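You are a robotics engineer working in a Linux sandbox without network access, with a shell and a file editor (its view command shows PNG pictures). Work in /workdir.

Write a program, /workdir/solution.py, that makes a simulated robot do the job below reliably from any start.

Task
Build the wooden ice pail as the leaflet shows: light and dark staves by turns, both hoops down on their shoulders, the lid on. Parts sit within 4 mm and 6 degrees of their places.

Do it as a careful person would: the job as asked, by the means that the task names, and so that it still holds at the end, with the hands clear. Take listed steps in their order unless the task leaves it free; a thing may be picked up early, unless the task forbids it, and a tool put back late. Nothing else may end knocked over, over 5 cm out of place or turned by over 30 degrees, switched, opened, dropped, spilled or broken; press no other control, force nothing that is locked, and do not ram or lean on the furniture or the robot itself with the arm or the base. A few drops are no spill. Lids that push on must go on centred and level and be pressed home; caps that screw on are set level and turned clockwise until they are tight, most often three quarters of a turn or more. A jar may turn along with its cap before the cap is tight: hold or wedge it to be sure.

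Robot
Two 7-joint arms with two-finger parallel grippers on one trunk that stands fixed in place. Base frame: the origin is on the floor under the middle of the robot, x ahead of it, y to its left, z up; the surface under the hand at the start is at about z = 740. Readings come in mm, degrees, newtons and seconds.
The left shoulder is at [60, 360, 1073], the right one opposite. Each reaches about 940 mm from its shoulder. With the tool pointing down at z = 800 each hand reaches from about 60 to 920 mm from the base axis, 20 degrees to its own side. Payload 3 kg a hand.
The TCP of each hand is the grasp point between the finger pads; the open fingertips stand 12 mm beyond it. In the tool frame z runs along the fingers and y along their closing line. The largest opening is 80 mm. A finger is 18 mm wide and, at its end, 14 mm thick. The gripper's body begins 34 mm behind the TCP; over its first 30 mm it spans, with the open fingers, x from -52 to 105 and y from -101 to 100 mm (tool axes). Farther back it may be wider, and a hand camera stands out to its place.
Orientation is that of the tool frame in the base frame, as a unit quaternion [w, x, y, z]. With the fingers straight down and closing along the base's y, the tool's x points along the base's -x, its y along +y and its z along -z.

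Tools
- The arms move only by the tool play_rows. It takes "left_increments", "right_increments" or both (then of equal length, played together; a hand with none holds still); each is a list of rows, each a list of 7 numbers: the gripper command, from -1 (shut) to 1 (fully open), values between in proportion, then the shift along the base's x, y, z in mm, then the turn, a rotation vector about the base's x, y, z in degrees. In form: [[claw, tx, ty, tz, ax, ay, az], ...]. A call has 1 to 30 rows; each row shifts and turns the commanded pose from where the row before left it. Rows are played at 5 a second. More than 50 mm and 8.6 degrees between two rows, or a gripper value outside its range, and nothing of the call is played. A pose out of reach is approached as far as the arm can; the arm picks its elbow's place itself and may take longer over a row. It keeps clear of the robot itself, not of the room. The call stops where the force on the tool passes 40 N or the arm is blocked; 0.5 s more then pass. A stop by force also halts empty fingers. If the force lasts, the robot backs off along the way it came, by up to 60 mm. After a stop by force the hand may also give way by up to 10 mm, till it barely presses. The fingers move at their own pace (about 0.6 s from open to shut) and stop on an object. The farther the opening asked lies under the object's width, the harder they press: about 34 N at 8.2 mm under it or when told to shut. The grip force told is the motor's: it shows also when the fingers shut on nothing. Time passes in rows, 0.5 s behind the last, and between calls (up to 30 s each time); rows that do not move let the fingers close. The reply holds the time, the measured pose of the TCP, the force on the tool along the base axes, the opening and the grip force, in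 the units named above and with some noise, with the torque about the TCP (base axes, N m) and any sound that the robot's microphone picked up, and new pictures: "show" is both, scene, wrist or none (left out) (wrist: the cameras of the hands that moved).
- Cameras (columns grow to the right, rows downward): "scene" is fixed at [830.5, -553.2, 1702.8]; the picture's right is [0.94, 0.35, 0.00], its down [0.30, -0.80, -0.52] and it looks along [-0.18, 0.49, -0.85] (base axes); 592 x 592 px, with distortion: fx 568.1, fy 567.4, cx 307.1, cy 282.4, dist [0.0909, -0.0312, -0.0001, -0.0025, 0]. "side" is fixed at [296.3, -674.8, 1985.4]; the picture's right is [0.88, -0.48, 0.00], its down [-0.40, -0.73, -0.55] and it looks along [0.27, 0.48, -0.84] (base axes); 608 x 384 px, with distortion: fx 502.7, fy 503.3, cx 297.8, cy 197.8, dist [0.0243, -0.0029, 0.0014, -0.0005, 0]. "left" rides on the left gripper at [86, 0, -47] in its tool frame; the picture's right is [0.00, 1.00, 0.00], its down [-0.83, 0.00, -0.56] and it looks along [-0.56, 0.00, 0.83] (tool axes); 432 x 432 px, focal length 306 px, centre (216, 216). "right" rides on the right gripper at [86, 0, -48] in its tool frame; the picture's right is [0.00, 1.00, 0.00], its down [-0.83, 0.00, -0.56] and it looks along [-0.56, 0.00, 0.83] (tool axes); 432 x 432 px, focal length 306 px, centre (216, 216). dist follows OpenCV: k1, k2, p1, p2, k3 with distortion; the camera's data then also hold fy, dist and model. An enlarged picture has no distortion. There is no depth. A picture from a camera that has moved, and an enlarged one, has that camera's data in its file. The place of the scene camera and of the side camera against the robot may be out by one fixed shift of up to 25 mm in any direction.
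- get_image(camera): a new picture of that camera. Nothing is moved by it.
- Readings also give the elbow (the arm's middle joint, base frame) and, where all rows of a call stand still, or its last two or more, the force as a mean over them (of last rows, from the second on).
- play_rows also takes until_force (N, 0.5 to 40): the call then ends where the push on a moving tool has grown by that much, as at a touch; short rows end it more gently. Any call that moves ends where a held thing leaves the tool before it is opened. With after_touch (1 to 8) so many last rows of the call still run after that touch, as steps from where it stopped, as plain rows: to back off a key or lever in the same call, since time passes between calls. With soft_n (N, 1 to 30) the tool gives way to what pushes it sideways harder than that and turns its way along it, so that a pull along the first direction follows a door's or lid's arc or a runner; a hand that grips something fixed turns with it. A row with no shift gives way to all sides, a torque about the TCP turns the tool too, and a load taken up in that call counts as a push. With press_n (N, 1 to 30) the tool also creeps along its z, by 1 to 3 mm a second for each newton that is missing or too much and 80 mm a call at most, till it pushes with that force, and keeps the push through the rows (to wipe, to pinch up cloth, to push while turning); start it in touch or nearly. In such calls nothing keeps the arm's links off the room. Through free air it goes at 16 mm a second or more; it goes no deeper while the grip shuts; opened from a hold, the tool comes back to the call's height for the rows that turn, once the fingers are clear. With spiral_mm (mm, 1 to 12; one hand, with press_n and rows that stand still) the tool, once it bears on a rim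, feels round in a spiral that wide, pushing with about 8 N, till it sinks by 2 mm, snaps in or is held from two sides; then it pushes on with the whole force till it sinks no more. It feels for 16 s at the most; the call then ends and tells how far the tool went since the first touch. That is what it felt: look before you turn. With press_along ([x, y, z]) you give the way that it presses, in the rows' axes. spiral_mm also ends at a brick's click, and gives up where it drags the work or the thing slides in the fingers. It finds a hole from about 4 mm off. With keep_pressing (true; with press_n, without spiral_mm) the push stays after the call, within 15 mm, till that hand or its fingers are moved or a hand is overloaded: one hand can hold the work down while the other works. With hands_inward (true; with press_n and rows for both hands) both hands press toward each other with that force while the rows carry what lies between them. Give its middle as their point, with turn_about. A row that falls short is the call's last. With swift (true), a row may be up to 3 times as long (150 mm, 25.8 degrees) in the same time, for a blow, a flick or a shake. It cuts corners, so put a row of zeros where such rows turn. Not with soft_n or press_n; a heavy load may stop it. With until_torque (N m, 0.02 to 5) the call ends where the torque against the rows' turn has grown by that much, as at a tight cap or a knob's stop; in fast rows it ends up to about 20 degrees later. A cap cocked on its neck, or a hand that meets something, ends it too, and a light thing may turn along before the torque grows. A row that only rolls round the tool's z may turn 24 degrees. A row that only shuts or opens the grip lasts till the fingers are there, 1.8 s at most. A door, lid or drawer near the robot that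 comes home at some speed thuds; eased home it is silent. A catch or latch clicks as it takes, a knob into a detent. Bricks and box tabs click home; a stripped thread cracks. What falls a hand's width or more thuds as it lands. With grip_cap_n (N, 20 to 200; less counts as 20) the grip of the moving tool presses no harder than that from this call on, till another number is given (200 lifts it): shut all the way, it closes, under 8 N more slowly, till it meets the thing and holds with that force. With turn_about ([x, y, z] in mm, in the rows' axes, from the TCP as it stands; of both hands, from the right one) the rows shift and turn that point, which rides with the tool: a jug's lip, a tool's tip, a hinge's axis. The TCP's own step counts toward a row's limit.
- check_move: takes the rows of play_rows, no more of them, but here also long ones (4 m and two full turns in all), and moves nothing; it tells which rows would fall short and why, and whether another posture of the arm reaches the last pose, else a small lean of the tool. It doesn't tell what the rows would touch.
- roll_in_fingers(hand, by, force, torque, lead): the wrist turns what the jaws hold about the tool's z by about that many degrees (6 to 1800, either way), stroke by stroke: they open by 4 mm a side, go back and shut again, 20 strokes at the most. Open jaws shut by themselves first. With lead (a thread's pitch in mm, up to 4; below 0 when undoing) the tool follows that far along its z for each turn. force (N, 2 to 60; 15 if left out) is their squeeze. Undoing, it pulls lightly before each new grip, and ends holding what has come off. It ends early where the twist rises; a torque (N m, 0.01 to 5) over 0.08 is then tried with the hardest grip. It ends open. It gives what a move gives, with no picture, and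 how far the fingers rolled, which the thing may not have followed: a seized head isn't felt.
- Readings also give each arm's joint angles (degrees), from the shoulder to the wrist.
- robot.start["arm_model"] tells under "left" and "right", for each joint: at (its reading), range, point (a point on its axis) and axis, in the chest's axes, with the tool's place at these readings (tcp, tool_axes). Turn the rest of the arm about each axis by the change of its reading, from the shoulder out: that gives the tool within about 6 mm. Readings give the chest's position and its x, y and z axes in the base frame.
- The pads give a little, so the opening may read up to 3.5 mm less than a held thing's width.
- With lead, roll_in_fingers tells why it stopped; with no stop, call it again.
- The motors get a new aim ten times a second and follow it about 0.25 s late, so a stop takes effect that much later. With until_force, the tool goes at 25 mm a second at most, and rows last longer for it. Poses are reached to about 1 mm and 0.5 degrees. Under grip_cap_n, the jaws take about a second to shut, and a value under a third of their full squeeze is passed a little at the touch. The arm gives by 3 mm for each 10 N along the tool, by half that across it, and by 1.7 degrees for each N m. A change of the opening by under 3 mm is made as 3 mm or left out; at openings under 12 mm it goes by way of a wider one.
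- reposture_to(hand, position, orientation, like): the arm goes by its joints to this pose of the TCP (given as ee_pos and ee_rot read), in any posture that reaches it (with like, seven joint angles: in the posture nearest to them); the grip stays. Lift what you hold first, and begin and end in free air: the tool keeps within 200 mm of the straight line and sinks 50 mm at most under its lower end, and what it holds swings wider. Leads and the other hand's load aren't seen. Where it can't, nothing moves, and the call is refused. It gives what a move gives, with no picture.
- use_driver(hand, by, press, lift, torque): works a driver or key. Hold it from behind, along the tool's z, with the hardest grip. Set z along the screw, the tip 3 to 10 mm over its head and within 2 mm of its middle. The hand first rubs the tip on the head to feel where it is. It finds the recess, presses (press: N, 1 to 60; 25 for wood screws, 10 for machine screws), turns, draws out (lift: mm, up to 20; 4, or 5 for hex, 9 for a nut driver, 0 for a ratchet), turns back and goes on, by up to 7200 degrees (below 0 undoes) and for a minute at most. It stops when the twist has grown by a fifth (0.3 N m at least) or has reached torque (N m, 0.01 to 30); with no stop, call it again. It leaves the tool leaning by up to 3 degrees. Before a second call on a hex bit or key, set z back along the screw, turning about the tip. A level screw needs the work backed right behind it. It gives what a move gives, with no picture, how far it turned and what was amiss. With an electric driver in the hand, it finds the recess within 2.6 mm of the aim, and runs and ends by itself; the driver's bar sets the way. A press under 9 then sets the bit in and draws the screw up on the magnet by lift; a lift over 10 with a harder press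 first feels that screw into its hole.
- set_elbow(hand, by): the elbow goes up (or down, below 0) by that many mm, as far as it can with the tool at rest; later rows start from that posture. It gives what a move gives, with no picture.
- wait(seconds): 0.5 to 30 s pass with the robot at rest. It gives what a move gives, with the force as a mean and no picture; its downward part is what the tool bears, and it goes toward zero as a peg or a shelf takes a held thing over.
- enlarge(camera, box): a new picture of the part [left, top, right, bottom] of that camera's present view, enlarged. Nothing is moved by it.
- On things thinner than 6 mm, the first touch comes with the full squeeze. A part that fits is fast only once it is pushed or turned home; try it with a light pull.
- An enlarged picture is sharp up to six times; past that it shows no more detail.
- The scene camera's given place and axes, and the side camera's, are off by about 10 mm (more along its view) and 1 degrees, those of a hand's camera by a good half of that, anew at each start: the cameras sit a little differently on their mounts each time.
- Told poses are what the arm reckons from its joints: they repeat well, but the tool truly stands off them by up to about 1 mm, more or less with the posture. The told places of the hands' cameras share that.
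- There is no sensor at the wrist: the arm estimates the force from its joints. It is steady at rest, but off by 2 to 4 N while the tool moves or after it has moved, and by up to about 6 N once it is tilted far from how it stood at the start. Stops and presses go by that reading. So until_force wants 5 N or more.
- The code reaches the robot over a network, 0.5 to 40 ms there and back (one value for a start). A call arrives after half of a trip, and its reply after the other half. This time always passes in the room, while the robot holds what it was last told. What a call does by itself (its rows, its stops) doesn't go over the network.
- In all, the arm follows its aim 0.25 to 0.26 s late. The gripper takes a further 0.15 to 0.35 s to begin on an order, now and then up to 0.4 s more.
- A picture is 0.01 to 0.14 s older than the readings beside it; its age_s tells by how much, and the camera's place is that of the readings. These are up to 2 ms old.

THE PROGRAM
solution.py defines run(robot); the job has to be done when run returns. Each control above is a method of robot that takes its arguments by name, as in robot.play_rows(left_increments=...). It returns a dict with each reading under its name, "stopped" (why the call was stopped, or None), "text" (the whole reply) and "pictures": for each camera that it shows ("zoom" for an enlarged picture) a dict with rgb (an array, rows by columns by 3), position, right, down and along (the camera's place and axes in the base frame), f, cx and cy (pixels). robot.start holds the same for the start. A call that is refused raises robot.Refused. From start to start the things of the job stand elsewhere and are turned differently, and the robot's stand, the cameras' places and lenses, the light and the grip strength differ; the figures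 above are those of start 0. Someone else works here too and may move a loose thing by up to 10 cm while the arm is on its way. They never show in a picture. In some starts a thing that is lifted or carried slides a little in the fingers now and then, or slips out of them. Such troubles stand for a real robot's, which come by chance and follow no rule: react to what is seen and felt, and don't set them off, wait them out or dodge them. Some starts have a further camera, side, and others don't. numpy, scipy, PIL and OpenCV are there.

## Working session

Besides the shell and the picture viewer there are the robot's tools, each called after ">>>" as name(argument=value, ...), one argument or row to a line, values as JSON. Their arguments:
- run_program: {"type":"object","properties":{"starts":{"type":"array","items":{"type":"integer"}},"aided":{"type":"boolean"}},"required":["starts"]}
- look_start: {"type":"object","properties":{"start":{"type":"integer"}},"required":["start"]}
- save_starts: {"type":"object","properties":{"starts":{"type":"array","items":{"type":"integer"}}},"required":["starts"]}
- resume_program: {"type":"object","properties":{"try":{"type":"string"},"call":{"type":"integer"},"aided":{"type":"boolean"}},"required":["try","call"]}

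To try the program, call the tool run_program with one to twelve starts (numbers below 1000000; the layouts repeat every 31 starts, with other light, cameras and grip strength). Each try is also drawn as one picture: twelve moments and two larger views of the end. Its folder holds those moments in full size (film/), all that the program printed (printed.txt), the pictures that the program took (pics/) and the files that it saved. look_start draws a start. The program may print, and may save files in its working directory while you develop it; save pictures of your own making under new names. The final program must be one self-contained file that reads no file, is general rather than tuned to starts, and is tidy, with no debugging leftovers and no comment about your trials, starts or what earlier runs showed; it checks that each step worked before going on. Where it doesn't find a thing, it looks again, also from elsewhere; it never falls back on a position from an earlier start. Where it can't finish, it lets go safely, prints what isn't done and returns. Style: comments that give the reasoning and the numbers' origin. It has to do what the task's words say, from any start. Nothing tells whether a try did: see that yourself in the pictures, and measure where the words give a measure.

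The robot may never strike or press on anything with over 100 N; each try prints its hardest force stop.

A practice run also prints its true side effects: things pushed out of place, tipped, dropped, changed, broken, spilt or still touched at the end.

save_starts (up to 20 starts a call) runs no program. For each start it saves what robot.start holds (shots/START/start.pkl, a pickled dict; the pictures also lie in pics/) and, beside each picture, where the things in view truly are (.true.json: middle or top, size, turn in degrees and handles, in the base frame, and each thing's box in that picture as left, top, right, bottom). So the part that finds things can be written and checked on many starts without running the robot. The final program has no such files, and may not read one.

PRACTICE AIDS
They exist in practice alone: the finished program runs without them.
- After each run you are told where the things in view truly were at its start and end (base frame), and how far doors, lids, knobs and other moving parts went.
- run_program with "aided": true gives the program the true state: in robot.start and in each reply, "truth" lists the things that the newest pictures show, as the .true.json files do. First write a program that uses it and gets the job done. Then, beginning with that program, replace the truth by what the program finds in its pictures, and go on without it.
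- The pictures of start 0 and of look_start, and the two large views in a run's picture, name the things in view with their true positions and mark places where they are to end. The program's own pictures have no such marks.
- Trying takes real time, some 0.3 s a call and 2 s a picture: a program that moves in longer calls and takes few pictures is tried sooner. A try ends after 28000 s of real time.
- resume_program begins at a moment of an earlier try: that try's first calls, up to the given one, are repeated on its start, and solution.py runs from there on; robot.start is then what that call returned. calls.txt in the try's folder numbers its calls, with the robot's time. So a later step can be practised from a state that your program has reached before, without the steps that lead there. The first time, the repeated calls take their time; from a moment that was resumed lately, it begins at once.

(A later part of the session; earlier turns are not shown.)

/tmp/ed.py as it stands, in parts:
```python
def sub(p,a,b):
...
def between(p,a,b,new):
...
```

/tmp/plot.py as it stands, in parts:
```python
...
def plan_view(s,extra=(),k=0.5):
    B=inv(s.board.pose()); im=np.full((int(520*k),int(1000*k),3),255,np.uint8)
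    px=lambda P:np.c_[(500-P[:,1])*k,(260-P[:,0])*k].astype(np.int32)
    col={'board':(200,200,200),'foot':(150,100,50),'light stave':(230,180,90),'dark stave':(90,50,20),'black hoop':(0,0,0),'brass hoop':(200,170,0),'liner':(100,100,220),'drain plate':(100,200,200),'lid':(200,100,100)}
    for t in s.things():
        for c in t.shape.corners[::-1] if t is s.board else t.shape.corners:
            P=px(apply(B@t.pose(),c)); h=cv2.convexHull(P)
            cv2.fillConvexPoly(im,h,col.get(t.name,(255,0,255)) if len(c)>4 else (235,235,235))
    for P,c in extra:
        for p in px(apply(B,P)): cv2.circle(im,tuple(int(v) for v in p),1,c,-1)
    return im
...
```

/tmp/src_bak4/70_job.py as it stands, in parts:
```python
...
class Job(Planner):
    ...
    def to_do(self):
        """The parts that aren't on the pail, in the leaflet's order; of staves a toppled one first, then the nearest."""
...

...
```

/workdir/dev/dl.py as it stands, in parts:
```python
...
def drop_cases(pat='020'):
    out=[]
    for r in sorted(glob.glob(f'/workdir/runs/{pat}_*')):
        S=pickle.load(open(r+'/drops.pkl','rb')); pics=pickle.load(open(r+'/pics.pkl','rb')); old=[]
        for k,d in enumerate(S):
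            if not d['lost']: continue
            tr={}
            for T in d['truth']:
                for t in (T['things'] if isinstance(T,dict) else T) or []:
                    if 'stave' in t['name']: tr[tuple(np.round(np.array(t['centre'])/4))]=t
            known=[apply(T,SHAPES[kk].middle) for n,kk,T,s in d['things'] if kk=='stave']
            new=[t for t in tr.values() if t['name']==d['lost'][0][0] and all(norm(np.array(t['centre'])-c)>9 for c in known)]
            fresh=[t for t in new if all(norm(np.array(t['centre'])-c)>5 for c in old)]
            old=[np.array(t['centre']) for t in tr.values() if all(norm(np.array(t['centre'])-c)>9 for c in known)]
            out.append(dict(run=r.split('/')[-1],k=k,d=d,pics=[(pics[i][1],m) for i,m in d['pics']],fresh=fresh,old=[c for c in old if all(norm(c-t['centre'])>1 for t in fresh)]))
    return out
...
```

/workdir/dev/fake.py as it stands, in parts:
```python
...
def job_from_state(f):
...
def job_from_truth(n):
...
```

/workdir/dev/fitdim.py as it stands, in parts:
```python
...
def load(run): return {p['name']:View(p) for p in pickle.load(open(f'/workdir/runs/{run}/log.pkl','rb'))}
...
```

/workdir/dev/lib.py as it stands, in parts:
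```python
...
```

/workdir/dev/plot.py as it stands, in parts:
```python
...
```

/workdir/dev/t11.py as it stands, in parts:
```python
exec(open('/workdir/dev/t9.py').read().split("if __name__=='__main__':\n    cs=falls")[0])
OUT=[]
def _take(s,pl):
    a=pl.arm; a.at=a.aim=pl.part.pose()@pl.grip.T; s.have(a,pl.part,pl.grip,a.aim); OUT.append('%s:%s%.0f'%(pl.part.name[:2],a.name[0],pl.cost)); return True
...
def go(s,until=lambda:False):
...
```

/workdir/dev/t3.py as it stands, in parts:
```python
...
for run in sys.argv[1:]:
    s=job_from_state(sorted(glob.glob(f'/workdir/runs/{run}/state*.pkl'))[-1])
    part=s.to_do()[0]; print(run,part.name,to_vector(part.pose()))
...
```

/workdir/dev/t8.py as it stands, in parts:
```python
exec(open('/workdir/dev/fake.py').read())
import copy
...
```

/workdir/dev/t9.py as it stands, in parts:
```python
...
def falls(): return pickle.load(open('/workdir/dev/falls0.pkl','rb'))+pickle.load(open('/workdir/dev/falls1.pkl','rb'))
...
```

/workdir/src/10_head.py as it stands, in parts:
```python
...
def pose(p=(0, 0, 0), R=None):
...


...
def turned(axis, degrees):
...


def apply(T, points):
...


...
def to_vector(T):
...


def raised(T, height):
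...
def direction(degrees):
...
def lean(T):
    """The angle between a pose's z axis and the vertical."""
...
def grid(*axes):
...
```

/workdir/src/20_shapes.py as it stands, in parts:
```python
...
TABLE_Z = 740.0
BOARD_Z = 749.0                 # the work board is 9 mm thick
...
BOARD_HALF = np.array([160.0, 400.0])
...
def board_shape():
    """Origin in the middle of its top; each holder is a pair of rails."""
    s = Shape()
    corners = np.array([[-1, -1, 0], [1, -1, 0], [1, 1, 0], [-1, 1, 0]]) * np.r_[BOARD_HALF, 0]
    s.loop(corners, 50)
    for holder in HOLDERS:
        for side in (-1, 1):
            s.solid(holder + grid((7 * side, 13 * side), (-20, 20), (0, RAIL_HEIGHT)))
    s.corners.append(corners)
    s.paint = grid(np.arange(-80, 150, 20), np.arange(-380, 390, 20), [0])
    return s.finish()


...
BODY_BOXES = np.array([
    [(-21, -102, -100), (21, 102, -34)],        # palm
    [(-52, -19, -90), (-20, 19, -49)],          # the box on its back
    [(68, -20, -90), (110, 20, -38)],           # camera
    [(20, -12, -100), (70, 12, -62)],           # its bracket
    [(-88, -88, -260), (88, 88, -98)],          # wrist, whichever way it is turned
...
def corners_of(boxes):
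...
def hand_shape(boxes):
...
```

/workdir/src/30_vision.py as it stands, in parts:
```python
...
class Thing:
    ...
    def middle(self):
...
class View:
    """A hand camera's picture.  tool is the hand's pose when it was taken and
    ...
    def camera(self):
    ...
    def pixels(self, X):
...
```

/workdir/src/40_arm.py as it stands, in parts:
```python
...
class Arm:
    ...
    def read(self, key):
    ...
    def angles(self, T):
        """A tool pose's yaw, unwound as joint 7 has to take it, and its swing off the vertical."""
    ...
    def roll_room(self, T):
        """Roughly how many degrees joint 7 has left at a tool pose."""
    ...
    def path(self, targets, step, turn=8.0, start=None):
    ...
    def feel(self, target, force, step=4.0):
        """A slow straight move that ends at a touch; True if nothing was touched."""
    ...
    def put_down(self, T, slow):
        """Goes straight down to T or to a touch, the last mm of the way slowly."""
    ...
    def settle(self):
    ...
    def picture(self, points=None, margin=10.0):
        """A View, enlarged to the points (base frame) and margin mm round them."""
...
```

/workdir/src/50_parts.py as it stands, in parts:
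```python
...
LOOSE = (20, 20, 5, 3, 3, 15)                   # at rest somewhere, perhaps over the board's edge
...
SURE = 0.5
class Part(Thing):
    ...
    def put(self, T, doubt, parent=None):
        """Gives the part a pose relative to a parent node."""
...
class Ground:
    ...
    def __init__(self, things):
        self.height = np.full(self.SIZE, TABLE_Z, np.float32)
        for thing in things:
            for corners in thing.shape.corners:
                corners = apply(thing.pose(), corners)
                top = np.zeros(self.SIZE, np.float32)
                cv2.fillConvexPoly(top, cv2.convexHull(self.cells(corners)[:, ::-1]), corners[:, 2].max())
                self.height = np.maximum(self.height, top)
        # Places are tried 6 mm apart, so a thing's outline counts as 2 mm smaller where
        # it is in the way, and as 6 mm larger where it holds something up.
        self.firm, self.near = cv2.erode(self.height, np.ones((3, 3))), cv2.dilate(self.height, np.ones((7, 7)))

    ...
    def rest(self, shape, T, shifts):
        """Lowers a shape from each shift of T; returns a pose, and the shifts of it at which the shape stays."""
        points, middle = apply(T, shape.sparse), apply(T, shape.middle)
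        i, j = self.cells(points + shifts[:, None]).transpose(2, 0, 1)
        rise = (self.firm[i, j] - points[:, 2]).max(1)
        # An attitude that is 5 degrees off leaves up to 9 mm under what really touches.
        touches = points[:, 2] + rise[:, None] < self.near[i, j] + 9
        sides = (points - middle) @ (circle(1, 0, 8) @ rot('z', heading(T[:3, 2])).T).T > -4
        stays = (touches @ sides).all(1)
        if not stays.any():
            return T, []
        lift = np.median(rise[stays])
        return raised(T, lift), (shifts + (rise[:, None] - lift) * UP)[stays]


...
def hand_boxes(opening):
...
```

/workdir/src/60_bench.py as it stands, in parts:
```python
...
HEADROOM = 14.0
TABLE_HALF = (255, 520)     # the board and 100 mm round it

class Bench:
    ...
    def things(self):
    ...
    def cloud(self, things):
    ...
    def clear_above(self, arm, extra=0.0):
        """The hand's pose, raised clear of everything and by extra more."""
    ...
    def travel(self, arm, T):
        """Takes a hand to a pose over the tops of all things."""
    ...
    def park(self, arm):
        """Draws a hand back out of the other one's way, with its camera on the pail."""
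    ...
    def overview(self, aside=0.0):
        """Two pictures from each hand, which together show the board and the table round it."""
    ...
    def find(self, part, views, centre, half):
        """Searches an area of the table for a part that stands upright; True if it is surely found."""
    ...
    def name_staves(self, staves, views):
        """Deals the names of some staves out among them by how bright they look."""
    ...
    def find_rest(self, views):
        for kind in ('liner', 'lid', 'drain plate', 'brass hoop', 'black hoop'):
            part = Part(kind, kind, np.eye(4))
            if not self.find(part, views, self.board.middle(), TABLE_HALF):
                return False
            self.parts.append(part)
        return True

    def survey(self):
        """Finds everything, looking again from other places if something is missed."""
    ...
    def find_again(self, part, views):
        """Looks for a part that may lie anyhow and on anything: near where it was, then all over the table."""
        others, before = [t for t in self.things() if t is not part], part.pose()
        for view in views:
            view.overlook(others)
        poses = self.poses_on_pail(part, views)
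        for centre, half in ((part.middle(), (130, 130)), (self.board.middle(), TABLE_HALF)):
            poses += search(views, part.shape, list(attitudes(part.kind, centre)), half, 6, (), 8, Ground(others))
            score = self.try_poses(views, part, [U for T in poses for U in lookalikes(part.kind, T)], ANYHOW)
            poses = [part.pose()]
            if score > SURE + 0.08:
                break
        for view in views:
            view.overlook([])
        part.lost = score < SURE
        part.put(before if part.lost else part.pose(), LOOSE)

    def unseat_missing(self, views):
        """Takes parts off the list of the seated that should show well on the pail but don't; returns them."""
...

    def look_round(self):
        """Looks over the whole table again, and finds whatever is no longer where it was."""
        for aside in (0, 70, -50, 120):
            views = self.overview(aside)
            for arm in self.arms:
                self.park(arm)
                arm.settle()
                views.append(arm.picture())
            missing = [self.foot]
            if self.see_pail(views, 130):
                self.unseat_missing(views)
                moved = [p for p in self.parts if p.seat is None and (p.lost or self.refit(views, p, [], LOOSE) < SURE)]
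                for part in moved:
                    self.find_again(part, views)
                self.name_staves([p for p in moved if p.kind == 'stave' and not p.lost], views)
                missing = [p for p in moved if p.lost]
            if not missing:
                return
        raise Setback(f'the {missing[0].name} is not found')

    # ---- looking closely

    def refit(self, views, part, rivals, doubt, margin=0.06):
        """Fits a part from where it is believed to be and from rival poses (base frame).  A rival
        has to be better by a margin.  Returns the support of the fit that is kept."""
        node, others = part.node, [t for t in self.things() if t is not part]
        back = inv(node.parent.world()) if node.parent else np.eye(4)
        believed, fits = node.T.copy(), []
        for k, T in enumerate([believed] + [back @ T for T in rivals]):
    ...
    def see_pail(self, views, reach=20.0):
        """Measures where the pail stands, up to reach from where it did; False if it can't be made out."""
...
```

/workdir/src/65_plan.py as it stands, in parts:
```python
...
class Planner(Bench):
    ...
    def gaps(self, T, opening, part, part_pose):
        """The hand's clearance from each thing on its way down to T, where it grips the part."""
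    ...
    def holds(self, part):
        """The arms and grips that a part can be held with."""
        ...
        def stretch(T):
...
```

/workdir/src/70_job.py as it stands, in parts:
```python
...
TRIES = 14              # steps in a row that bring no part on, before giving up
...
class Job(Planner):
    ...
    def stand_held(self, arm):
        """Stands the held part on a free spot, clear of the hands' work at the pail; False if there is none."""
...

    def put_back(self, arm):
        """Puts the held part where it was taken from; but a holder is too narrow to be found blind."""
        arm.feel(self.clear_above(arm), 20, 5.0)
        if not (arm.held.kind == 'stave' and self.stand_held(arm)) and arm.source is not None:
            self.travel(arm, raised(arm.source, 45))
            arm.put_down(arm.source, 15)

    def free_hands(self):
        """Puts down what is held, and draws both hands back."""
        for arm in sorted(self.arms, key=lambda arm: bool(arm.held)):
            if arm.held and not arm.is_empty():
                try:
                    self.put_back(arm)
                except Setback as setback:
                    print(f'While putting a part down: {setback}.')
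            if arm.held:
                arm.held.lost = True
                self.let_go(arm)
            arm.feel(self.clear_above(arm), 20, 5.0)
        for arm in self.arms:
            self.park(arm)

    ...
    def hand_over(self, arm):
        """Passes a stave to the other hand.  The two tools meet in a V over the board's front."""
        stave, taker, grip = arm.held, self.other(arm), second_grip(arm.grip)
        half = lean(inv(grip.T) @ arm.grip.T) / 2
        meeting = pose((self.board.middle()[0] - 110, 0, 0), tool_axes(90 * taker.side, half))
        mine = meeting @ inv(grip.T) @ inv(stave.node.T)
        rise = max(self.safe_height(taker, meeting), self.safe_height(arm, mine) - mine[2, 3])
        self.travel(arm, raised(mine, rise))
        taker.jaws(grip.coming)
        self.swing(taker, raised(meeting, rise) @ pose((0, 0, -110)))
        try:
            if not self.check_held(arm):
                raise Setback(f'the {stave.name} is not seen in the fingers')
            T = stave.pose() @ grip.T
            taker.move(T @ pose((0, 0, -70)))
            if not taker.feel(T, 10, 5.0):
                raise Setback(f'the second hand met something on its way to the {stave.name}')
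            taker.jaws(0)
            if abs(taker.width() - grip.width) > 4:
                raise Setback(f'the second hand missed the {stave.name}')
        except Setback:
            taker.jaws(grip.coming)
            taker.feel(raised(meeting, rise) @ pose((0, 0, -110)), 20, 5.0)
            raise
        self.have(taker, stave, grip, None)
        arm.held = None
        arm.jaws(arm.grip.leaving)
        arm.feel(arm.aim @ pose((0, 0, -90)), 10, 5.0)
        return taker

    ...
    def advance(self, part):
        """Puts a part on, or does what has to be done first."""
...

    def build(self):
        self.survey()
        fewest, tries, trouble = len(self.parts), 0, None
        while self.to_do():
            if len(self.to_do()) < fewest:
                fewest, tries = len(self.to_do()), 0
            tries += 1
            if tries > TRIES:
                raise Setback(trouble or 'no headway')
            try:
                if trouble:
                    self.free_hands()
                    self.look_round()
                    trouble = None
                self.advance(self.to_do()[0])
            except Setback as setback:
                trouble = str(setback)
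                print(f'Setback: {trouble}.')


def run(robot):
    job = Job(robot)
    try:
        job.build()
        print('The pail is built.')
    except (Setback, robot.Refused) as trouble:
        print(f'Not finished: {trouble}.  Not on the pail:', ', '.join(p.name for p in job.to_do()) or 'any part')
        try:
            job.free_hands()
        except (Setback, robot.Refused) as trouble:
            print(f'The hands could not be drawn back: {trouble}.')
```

View /workdir/v/a.png

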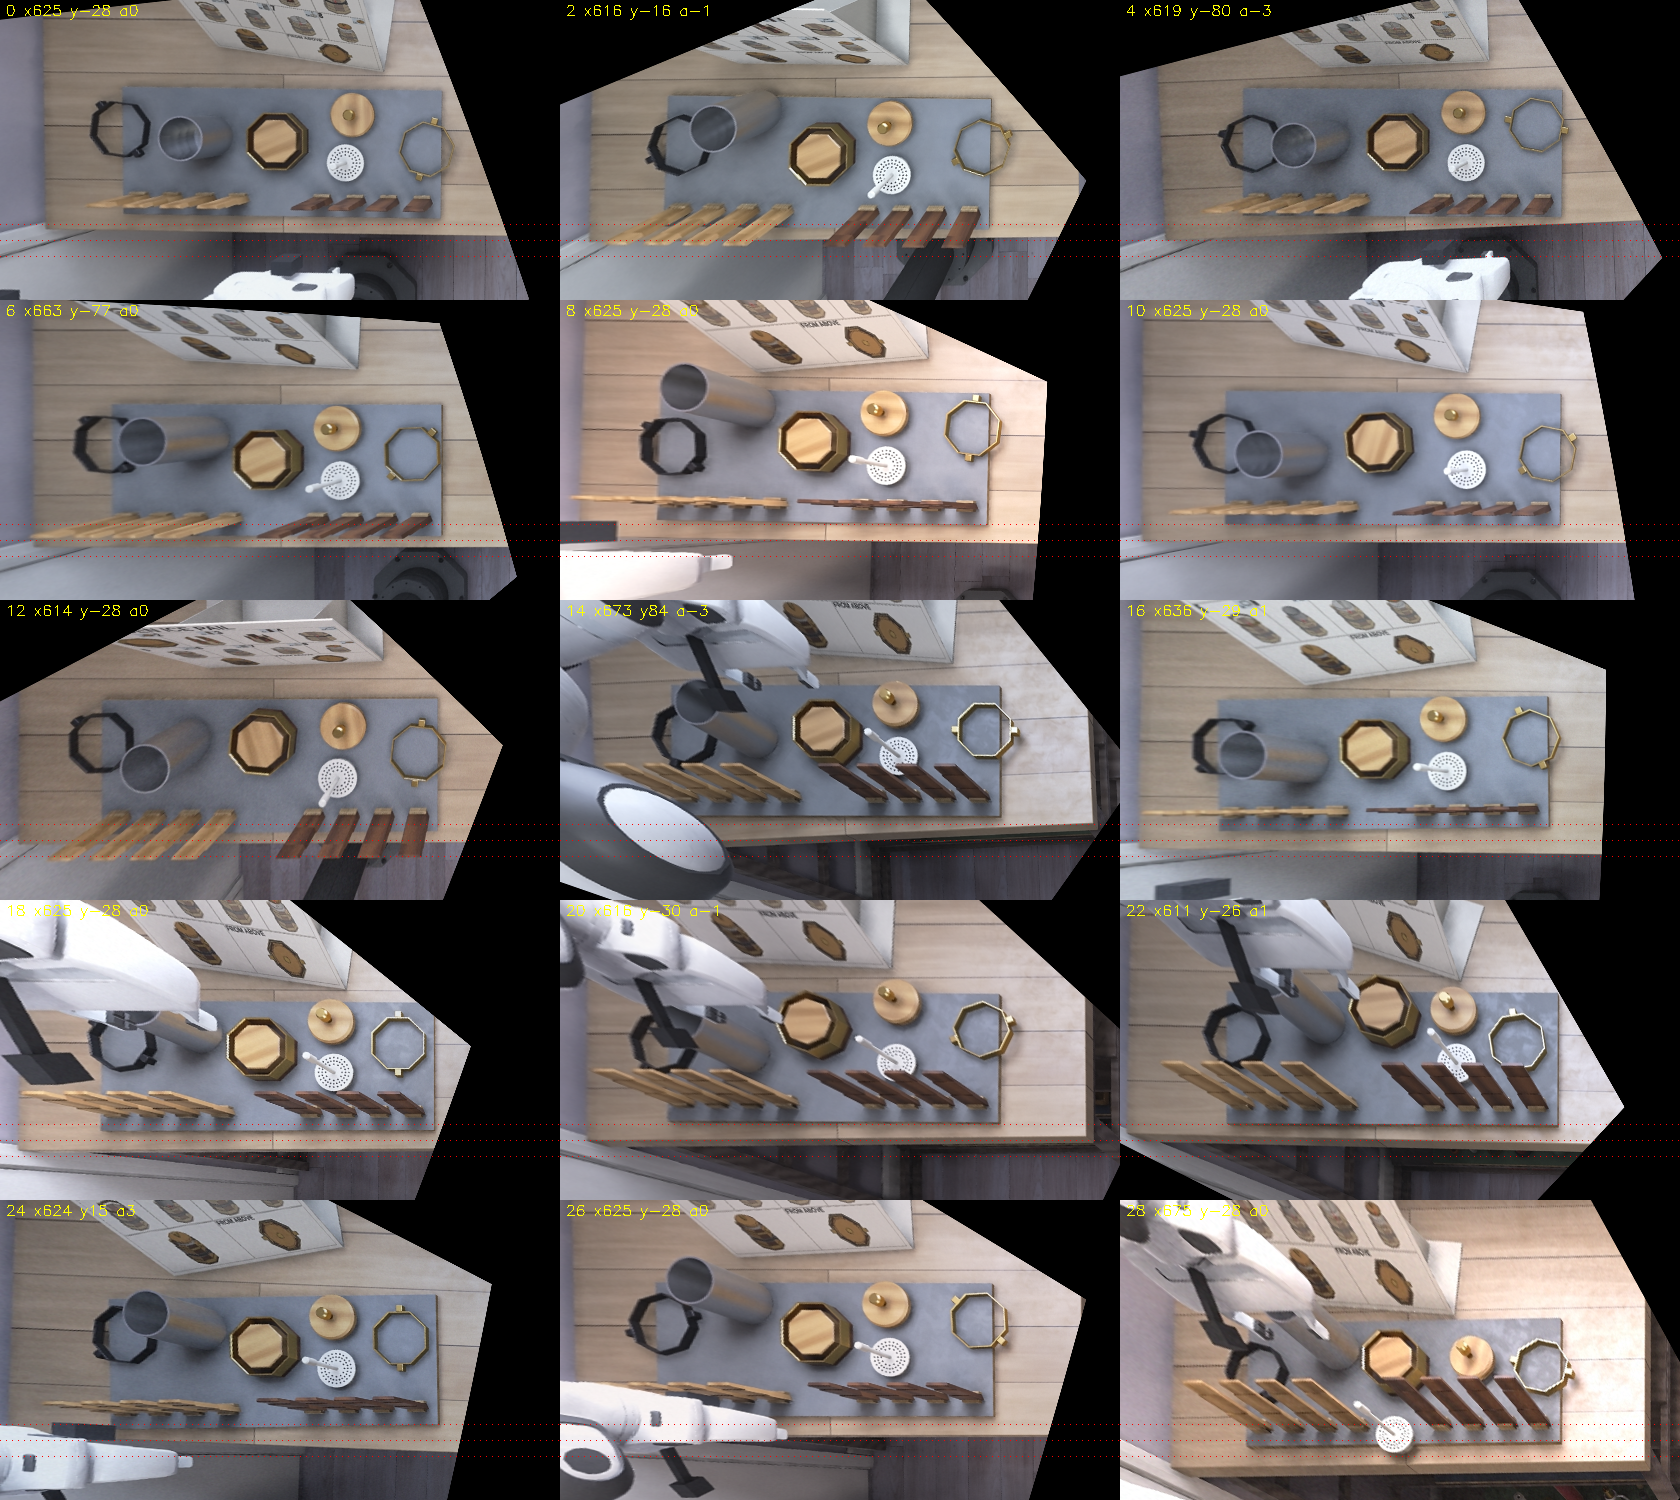

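```bash
cd /workdir && grep -n "board.middle\|\.corners\|TABLE_Z\|TABLE_HALF" src/*.py; cat > /tmp/e2.py <<'EOF'
exec(open('/tmp/ed.py').read())
sub('src/20_shapes.py','''    s.corners.append(corners)
    s.paint = grid(np.arange(-80''','''    # The table ends 20 to 65 mm in front of the board, and goes on 200 mm and more on its other sides.
    s.corners += [corners, grid((-BOARD_HALF[0] - 55, 360), (-600, 600), [TABLE_Z - BOARD_Z])]
    s.paint = grid(np.arange(-80''')
sub('src/50_parts.py','np.full(self.SIZE, TABLE_Z, np.float32)','np.zeros(self.SIZE, np.float32)')
sub('src/50_parts.py','''        touches = points[:, 2] + rise[:, None] < self.near[i, j] + 9
''','''        touches = (points[:, 2] + rise[:, None] < self.near[i, j] + 9) & (self.near[i, j] > 0)
''')
sub('src/60_bench.py','''TABLE_HALF = (255, 520)     # the board and 100 mm round it''','''TABLE_HALF = (220, 520)     # the board and 60 to 120 mm round it''')
sub('src/60_bench.py','self.find(part, views, self.board.middle(), TABLE_HALF)','self.find(part, views, self.board.pose()[:3, 3], TABLE_HALF)')
sub('src/60_bench.py','(self.board.middle(), TABLE_HALF)):','(self.board.pose()[:3, 3], TABLE_HALF)):')
between('src/60_bench.py','    def look_round(self):','    # ---- looking closely','''    def look_round(self):
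        """Looks over the whole table again for whatever is no longer where it was; returns what it doesn't find."""
        for aside in (0, 70, -50):
            views = self.overview(aside)
            for arm in self.arms:
                self.park(arm)
                arm.settle()
                views.append(arm.picture())
            missing = [self.foot]
            if self.see_pail(views, 130):
                self.unseat_missing(views)
                loose = [p for p in self.parts if p.seat is None]
                moved = [p for p in loose if p.lost or self.refit(views, p, [], LOOSE) < SURE]
                for part in sorted(moved, key=lambda p: p.lost):        # first those that may only have been nudged
                    self.find_again(part, views)
                missing = [p for p in moved if p.lost]
            if not missing:
                # Edges alone don't tell a light stave from a dark one.
                self.name_staves([p for p in loose if p.kind == 'stave'], views)
                break
        return missing

''')
sub('src/70_job.py','''The two tools meet in a V over the board's front."""''','''The two tools meet in a V over the board's front half."""''')
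sub('src/70_job.py','(self.board.middle()[0] - 110, 0, 0)','(self.board.pose()[0, 3] - 90, 0, 0)')
between('src/70_job.py','    def put_back(self, arm):','    def free_hands(','''    def put_back(self, arm):
        """Puts the held part where it was taken from; but a holder is too narrow to be found blind."""
        arm.feel(self.clear_above(arm), 20, 5.0)
        if arm.held.kind == 'stave' and self.stand_held(arm):
            return
        if arm.source is None:      # it was handed over, so it goes straight down till it touches
            arm.put_down(raised(arm.aim, BOARD_Z - self.cloud([arm.held])[:, 2].min() - 5), 20)
        else:
            self.travel(arm, raised(arm.source, 45))
            arm.put_down(arm.source, 15)

''')
between('src/70_job.py','    def build(self):','def run(robot)','''    def build(self):
        """Works through the leaflet; returns None, or why it gave up."""
        self.survey()
        fewest, tries, trouble = len(self.parts), 0, None
        while self.to_do():
            if len(self.to_do()) < fewest:
                fewest, tries = len(self.to_do()), 0
            tries += 1
            if tries > TRIES:
                return trouble or 'no headway'
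            try:
                if trouble:
                    self.free_hands()
                    missing = self.look_round()
                    if missing:
                        return f'the {missing[0].name} is not found'
                    trouble = None
                self.advance(self.to_do()[0])
            except Setback as setback:
                trouble = str(setback)
                print(f'Setback: {trouble}.')
        return None


''')
between('src/70_job.py','def run(robot)',None,'''def run(robot):
    job = Job(robot)
    try:
        trouble = job.build()
    except (Setback, robot.Refused) as error:
        trouble = str(error)
    if not trouble:
        print('The pail is built.')
        return
    print(f'Not finished: {trouble}.  Not on the pail:', ', '.join(p.name for p in job.to_do()) or 'any part')
    try:
        job.free_hands()
    except (Setback, robot.Refused) as error:
        print(f'The hands could not be drawn back: {error}.')
''')
EOF
python /tmp/e2.py && sed -i 's/if len(c)>4 else (235,235,235))/if len(c)>4 else (235,235,235) if c[0,2]==0 else (250,240,220))/' dev/plot.py && ./mk.sh && cat > dev/t4.py <<'EOF'
exec(open('/workdir/dev/t11.py').read().split("if __name__=='__main__':\n    cs=falls()\n    for i in [int")[0])
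def sim(n,seed=None):
    s=job_from_truth(n); out=[]
    if seed is not None:
        rng=np.random.default_rng(seed); p=rng.choice([s.foot]+s.parts[8:])
        for _ in range(200):
            d=rng.uniform(50,100)*direction(rng.uniform(0,360)); T=pose(d)@p.pose()@turned('z',rng.uniform(-10,10))
            c=apply(T,p.shape.cloud)[::7]; o=s.cloud([t for t in s.things() if t is not p])[::3]
            if abs(apply(inv(s.board.pose()),T[:3,3])[:2]/(BOARD_HALF-35)).max()<1 and T[0,3]<900 and min(norm(o[:,:2]-q[:2],axis=1).min() for q in c)>8: p.put(T,LOOSE); out.append(f'[{p.name} {d[:2].round()}]'); break
    return out+[go(s)]
if __name__=='__main__':
    for n in range(int(sys.argv[1]),31,2): print(n,*sim(n,None if len(sys.argv)<3 else n+100*int(sys.argv[2])),flush=True)
EOF
export OMP_NUM_THREADS=1; (timeout 560 python dev/t4.py 0 > /tmp/t4_0.txt 2>&1 &  timeout 560 python dev/t4.py 1 > /tmp/t4_1.txt 2>&1; wait); cat /tmp/t4_?.txt | sort -n
```

```text
src/20_shapes.py:4:TABLE_Z = 740.0
src/20_shapes.py:36:        self.barrels, self.solids, self.corners, self.paint, self.cloud = [], [], [], [], []
src/20_shapes.py:59:        self.corners.append(corners)
src/20_shapes.py:232:    s.corners.append(corners)
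src/50_parts.py:66:        self.height = np.full(self.SIZE, TABLE_Z, np.float32)
src/50_parts.py:68:            for corners in thing.shape.corners:
src/60_bench.py:5:TABLE_HALF = (255, 520)     # the board and 100 mm round it
src/60_bench.py:189:            if not self.find(part, views, self.board.middle(), TABLE_HALF):
src/60_bench.py:222:        for centre, half in ((part.middle(), (130, 130)), (self.board.middle(), TABLE_HALF)):
src/70_job.py:222:        meeting = pose((self.board.middle()[0] - 110, 0, 0), tool_axes(90 * taker.side, half))
0 +liL2 draw +liL2 +liL20 +liL23 +daR1 +daR1 +daR13 +daR9 +blL33 +brR9 +liL8 +drR3 +liR4
1 +liL0 draw +liL1 +liL4 +liL6 +daR0 +daR2 +daR21 +daR18 li:l1 <625 -199> +blL21 +brR27 +liR8 +drR10 +liR23
2 +liL0 draw +liL2 +liL15 +liL15 +daR1 +daR1 +daR15 +daR8 bl:l4 <767 291> +blL18 +brR8 +liL19 +drR3 +liR4
3 +liL0 draw +liL1 +liL16 +liL13 +daR0 +daR1 +daR18 +daR9 bl:l3 <756 312> +blL35 +brR9 +liL8 +drR3 +liR5
4 +liL9 draw +liL2 +liL16 +liL18 +daR1 +daR1 +daR2 +daR6 li:l14 <840 29> +blL22 +brR8 +liL20 +drR3 +liR4
5 +liL6 draw +liL2 +liL18 +liL18 +daR1 +daR1 +daR2 +daR6 li:l4 <626 201> +blL46 +brR9 +liL8 +drR3 +liR4
6 +liR11 draw +liL2 +liL22 +liL20 +daR1 +daR1 +daR2 +daR5 +blL20 +brR11 +liL20 +drR3 +liR12
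7 +liL5 draw +liL2 +liL19 +liL19 +daR1 +daR1 +daR2 +daR4 li:l0 <618 -182> +blL21 +brR25 +liR8 +drR3 +liR4
8 +liL2 draw +liL2 +liL20 +liL16 +daR1 +daR1 +daR13 +daR9 +blL20 +brR10 +liL18 +drR3 +liR8
9 +liL0 draw +liL1 +liL15 +liL8 +daR0 +daR1 +daR20 +daR9 +blL34 +brR9 +liL8 +drR7 +liR8
10 +liL1 draw +liL2 +liL15 +liL16 +daR1 +daR1 +daR14 +daR8 li:l1 <625 -133> +blL21 +brR8 +liR8 +drR3 +liR8
11 +liL9 draw +liL2 +liL14 +liL26 +daR1 +daR1 +daR11 +daR7 +blL33 +brR9 +liL8 +drR3 +liR4
12 +liL8 draw +liL2 +liL20 +liL16 +daR1 +daR1 +daR14 +daR8 li:l0 <614 -133> +blL20 +brR10 +liR8 +drR3 +liR4
13 +liL0 draw +liL4 +liL21 +liL17 +daR1 +daR1 +daR13 +daR8 bl:l5 <804 279> +blL34 +brR10 +liL8 +drR3 +liR6
14 +liL0 draw draw +liL1 +liL3 +liL3 +daR0 +daR2 +daR28 +daR26 +blL19 +brR25 +liL8 +drR10 +liR24
15 dr:l1 <714 200> +liR11 draw +liL2 +liL20 +liL27 +daR1 +daR1 +daR2 +daR5 dr:l10 <863 147> +blL33 +brR9 +liL8 +drL18 +liR5
16 +liL2 draw +liL2 +liL14 +liL21 +daR1 +daR1 +daR13 +daR8 bl:l11 <816 284> +blL35 +brR8 +liL8 +drR3 +liR8
17 +liL10 draw +liL2 +liL20 +liL20 +daR1 +daR1 +daR2 +daR5 +blL19 +brR10 +liL14 +drR3 +liR4
18 +liL2 draw +liL2 +liL20 +liL16 +daR1 +daR1 +daR13 +daR9 li:l1 <625 -133> +blL21 +brR10 +liR8 +drR3 +liR8
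19 +liL2 draw +liL1 +liL20 +liL17 +daR1 +daR1 +daR5 +daR8 +blL20 +brR10 +liL8 +drR3 +liR4
20 +liL6 draw +liL1 +liL19 +liL16 +daR1 +daR1 +daR14 +daR8 FAIL no way to move the black hoop
21 +liL0 draw +liL1 +liL16 +liL13 +daR1 +daR1 +daR17 +daR9 li:l1 <613 -98> +blL20 +brR8 +liR8 +drR5 +liR8
22 +liL19 draw +liL2 +liL16 +liL17 +daR1 +daR1 +daR6 +daR7 +blL19 +brR10 +liL8 +drR3 +liR4
23 +liL0 draw +liL1 +liL15 +liL8 +daR0 +daR2 +daR21 +daR8 +blL20 +brR16 +liL13 +drR10 +liR8
24 +liL0 draw +liL1 +liL18 +liL8 +daR0 +daR1 +daR18 +daR9 bl:l1 <734 331> +blL35 +brR9 +liL8 +drR10 +liR9
25 +liL0 draw +liL1 +liL4 +liL6 +daR0 +daR2 +daR21 +daR18 +blL20 +brR10 +liL8 +drR10 +liR23
26 +liL2 draw +liL2 +liL20 +liL16 +daR1 +daR1 +daR13 +daR9 li:l8 <625 -133> +blL53 +brR9 +liR8 +drR3 +liR8
27 +liL0 draw +liL1 +liL5 +liL5 +daR0 +daR2 +daR19 +daR18 +blL20 +brR15 +liL8 +drR10 +liR12
28 dr:l1 <750 132> +liR14 draw +liL1 +liL20 +liL8 +daR1 +daR1 +daR13 +daR8 +blL20 +brR9 +liL20 +drL10 +liR4
29 +liL2 draw +liL2 +liL20 +liL16 +daR1 +daR1 +daR13 +daR8 bl:l4 <754 283> +blL34 +brR12 +liL8 +drR3 +liR8
30 +liL3 draw +liL1 +liL13 +liL11 +daR0 +daR1 +daR18 +daR9 +blL19 +brR13 +liL9 +drR9 +liR25
```

```bash
cd /workdir && cat > /tmp/p3.py <<'EOF'
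exec(open('/workdir/dev/t11.py').read().split("if __name__=='__main__':\n    cs=falls()\n    for i in [int")[0])
ims=[]
for n in (20,5,26,3):
    s=job_from_truth(n); go(s,lambda:s.to_do()[0].kind!='stave'); p=s.to_do()[0]; ex=[]
    print(n,to_vector(inv(s.board.pose())@p.pose()),to_vector(s.board.pose()))
    for a,g in s.holds(p):
        if a.name=='left':
            T=p.pose()@g.T; gaps=s.gaps(T,g.coming,p,p.pose()); body=apply(inv(s.board.pose())@T,corners_of(BODY_BOXES))
            print('  yaw %.0f tilt %.0f'%(a.angles(T)[0],180-lean(T)),'stretch %.0f'%a.stretch(T),'roll %.0f'%a.roll_room(T),{t.name:round(v) for t,v in gaps.items() if v<8},'maxy %.0f'%body[:,1].max())
            if g.dislike==0: ex.append((apply(T,hand_shape(hand_boxes(32)).cloud)[::20],(255,0,0)))
    ims.append(plan_view(s,ex,0.8))
cv2.imwrite('/workdir/v/a.png',np.vstack([np.hstack(ims[i:i+2]) for i in range(0,4,2)])[...,::-1])
EOF
python /tmp/p3.py
```

```text
20 [ 24.43 396.49   0.     0.     0.   -30.  ] [731.65 -32.   749.     0.     0.    -1.  ]
  yaw -31 tilt 0 stretch 561 roll 154 {'board': -5} maxy 555
  yaw -31 tilt 7 stretch 542 roll 154 {'board': -21} maxy 571
  yaw -31 tilt 12 stretch 530 roll 154 {'board': -32} maxy 582
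  yaw -31 tilt 17 stretch 519 roll 154 {'board': -43} maxy 593
  yaw -31 tilt 23 stretch 508 roll 154 {'board': -54} maxy 604
  yaw -31 tilt 30 stretch 498 roll 154 {'board': -66} maxy 616
  yaw -211 tilt 0 stretch 689 roll 1 {} maxy 479
  yaw -211 tilt 7 stretch 712 roll 1 {} maxy 472
  yaw -211 tilt 12 stretch 729 roll 1 {} maxy 466
  yaw -211 tilt 17 stretch 746 roll 1 {} maxy 461
  yaw -211 tilt 23 stretch 768 roll 1 {'board': 2} maxy 454
  yaw -211 tilt 30 stretch 793 roll 1 {'board': -7} maxy 446
5 [ 68.4  341.25   0.     0.     0.    91.  ] [736.65 -72.   749.     0.     0.    -1.  ]
  yaw 90 tilt 0 stretch 690 roll 16 {'liner': 0} maxy 354
  yaw 90 tilt 7 stretch 695 roll 16 {'liner': 0} maxy 340
  yaw 90 tilt 12 stretch 700 roll 16 {'liner': 0} maxy 330
  yaw 90 tilt 17 stretch 706 roll 16 {'liner': 0} maxy 319
  yaw 90 tilt 23 stretch 713 roll 16 {'board': 8, 'liner': 0} maxy 305
  yaw 90 tilt 30 stretch 723 roll 16 {'board': -6, 'liner': 0} maxy 289
  yaw -90 tilt 0 stretch 671 roll 120 {} maxy 528
  yaw -90 tilt 7 stretch 671 roll 120 {} maxy 540
  yaw -90 tilt 12 stretch 672 roll 120 {'board': -12} maxy 562
  yaw -90 tilt 17 stretch 673 roll 120 {'board': -32} maxy 582
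  yaw -90 tilt 23 stretch 676 roll 120 {'board': -56} maxy 606
  yaw -90 tilt 30 stretch 680 roll 120 {'board': -80} maxy 630
26 [ 55.5 369.    0.    0.    0.  -73. ] [740.5 -28.  749.    0.    0.    0. ]
  yaw -73 tilt 0 stretch 636 roll 132 {'board': -3} maxy 553
  yaw -73 tilt 7 stretch 631 roll 132 {'board': -33} maxy 583
  yaw -73 tilt 12 stretch 629 roll 131 {'board': -54} maxy 604
  yaw -73 tilt 17 stretch 627 roll 131 {'board': -74} maxy 624
  yaw -73 tilt 23 stretch 626 roll 131 {'board': -96} maxy 646
  yaw -73 tilt 30 stretch 626 roll 131 {'board': -120} maxy 670
  yaw 107 tilt 0 stretch 684 roll 5 {'liner': 0} maxy 406
  yaw 107 tilt 7 stretch 694 roll 5 {'liner': 0} maxy 392
  yaw 107 tilt 12 stretch 703 roll 5 {'liner': 0} maxy 382
  yaw 107 tilt 17 stretch 712 roll 5 {'liner': 0} maxy 372
  yaw 107 tilt 23 stretch 723 roll 5 {'board': 8, 'liner': 0} maxy 359
  yaw 107 tilt 30 stretch 737 roll 5 {'board': -6, 'liner': 0} maxy 343
3 [ 19.   350.84   0.     0.     0.   -42.  ] [734.77   3.03 749.     0.     0.    -2.  ]
  yaw -44 tilt 0 stretch 574 roll 161 {} maxy 526
  yaw -44 tilt 7 stretch 559 roll 161 {'board': 2} maxy 548
  yaw -44 tilt 12 stretch 549 roll 161 {'board': -13} maxy 563
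  yaw -44 tilt 17 stretch 540 roll 161 {'board': -27} maxy 577
  yaw -44 tilt 23 stretch 531 roll 161 {'board': -42} maxy 592
  yaw -44 tilt 30 stretch 523 roll 161 {'board': -59} maxy 609
  yaw -224 tilt 0 stretch 683 roll -10 {'liner': 7} maxy 424
  yaw -224 tilt 7 stretch 703 roll -10 {'liner': 0} maxy 415
  yaw -224 tilt 12 stretch 718 roll -10 {'liner': 0} maxy 408
  yaw -224 tilt 17 stretch 733 roll -10 {'liner': 0} maxy 400
  yaw -224 tilt 23 stretch 753 roll -10 {'board': 8, 'liner': 0} maxy 391
  yaw -224 tilt 30 stretch 775 roll -10 {'board': -6, 'liner': 0} maxy 380
```

View /workdir/v/a.png

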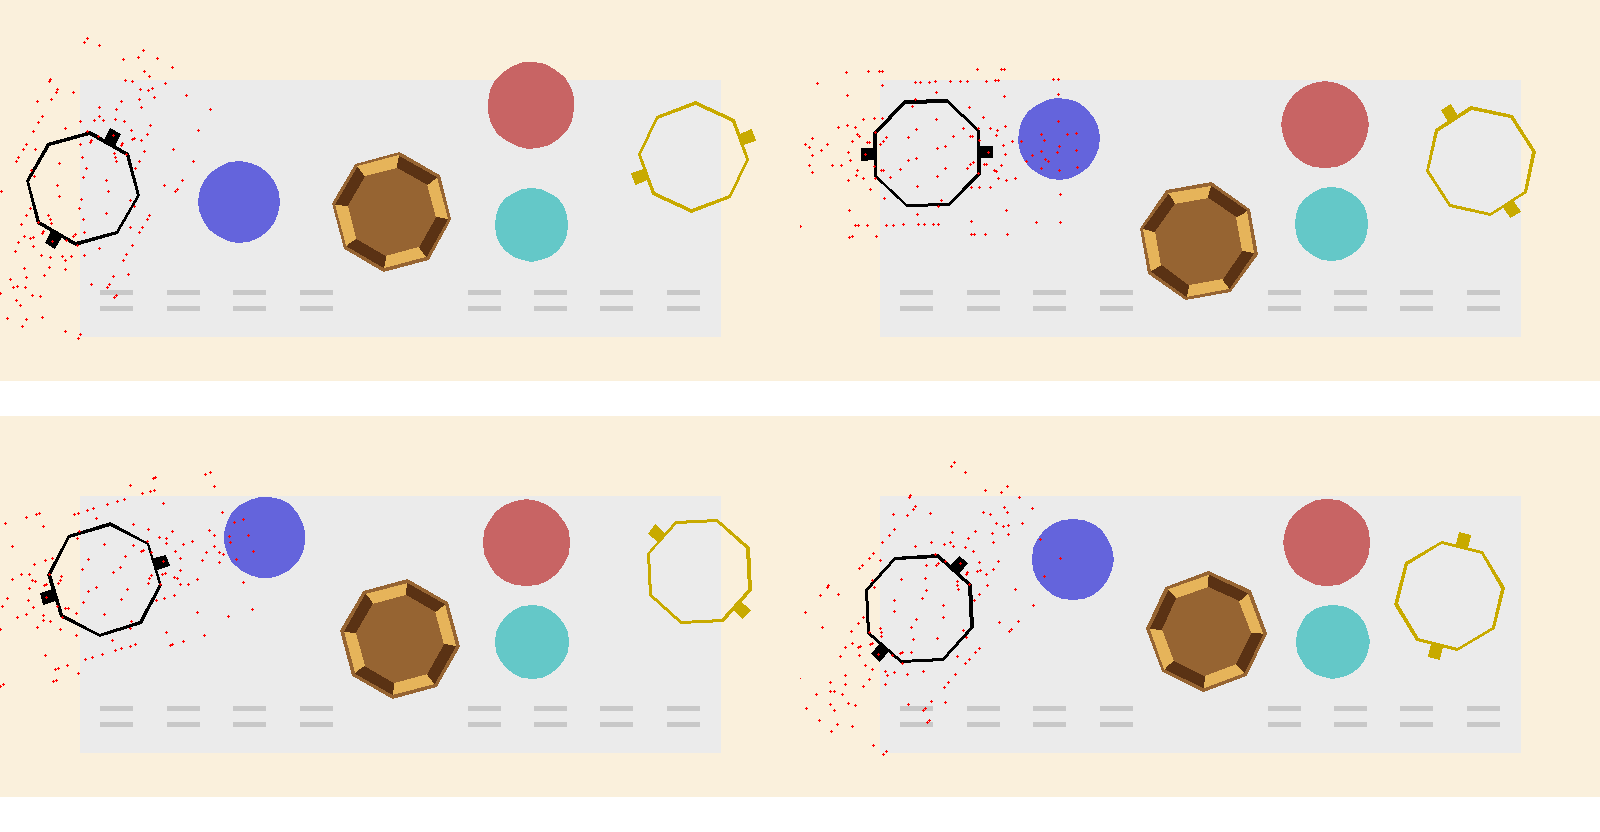

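```bash
cd /workdir && cat > /tmp/p4.py <<'EOF'
exec(open('/workdir/dev/fake.py').read())
ims=[]
for run in ['019_start10','019_start11','019_start12','019_start14','019_start18','019_start21','019_start28','019_start30','020_start4','020_start22','021_start25','021_start9']:
    d='/workdir/runs/'+run; f=glob.glob(d+'/**/pics.pkl',recursive=True)[0]; d=os.path.dirname(f)
    pics=pickle.load(open(f,'rb')); s=job_from_state(sorted(glob.glob(d+'/state*.pkl'))[0])
    v=View(pics[0][1],s.arms[0].mount)
    k=0.8; xs,ys=np.meshgrid(np.arange(300,-300,-1/k),np.arange(750,300,-1/k),indexing='ij')
    W=apply(s.board.pose(),np.c_[xs.ravel(),ys.ravel(),np.full(xs.size,-9)])
    u=v.pixels(apply(inv(v.camera()),W)).reshape(*xs.shape,2).astype(np.float32)
    im=cv2.remap(v.rgb,u[...,0],u[...,1],cv2.INTER_LINEAR)
    for y in (400,550,600,650): im[::6,int((750-y)*k)]=(255,0,0)
    for x in (-160,-200,-240): im[int((300-x)*k),::6]=(255,0,0)
    cv2.putText(im,run,(5,15),0,0.5,(255,255,0)); ims.append(im)
cv2.imwrite('/workdir/v/a.png',np.vstack([np.hstack(ims[i:i+4]) for i in range(0,12,4)])[...,::-1])
EOF
python /tmp/p4.py
```

```text
Traceback (most recent call last):
  File "/tmp/p4.py", line 5, in <module>
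    pics=pickle.load(open(f,'rb')); s=job_from_state(sorted(glob.glob(d+'/state*.pkl'))[0])
                                                     ~~~~~~~~~~~~~~~~~~~~~~~~~~~~~~~~~~^^^
IndexError: list index out of range
```

View /workdir/v/a.png

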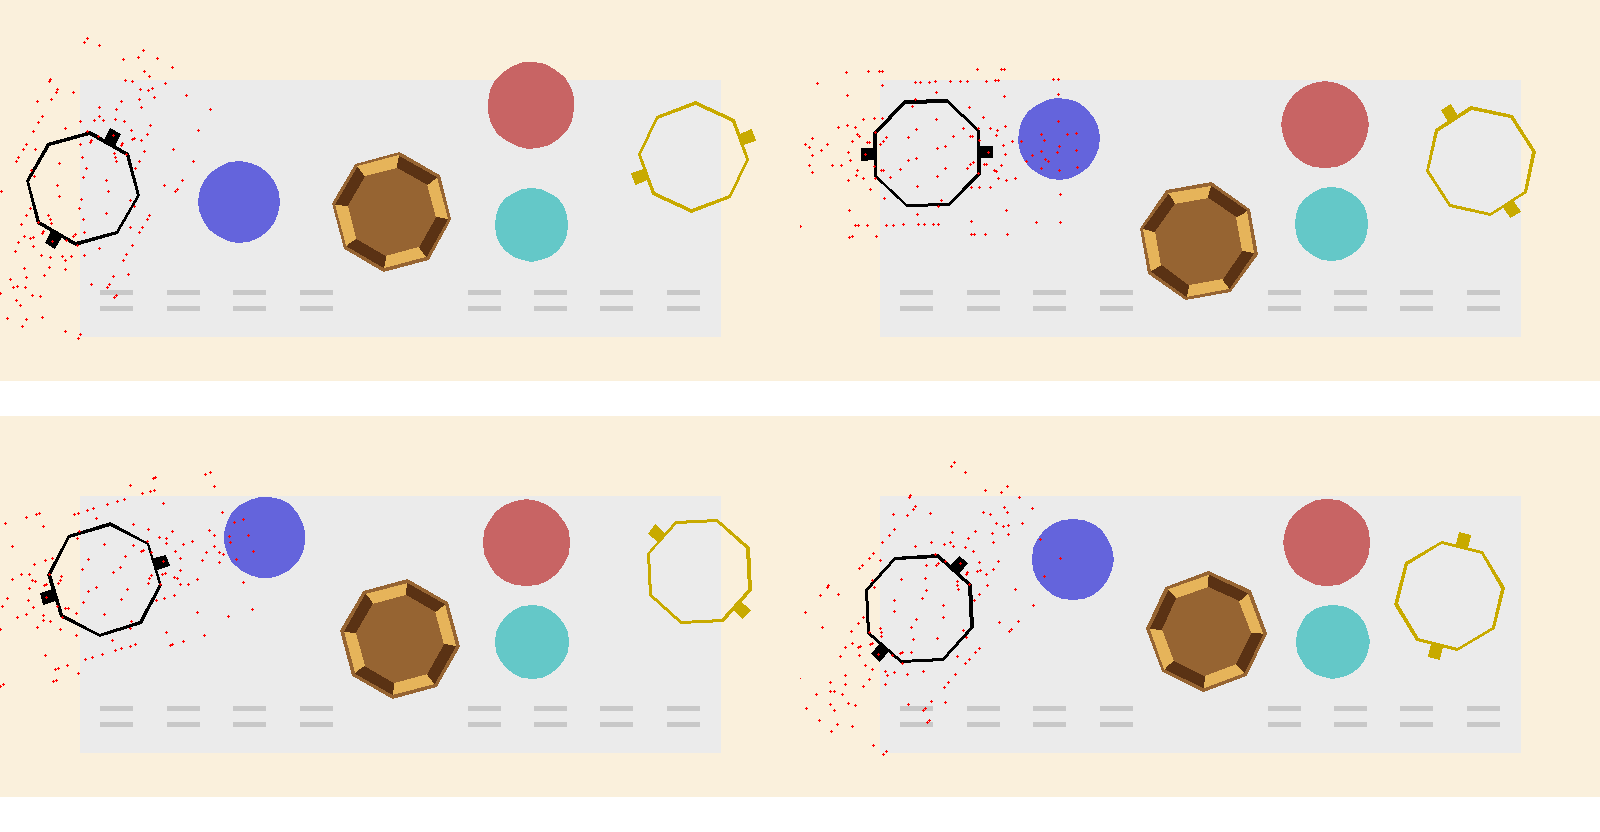

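```bash
cd /workdir && sed -i "s/^for run in \[.*/for run in [r for r in sorted(os.listdir('\/workdir\/runs'))[::-1] if glob.glob('\/workdir\/runs\/'+r+'\/**\/state*.pkl',recursive=True) and glob.glob('\/workdir\/runs\/'+r+'\/**\/pics.pkl',recursive=True)][:12]:/" /tmp/p4.py && python /tmp/p4.py
```

```text
(no output)
```

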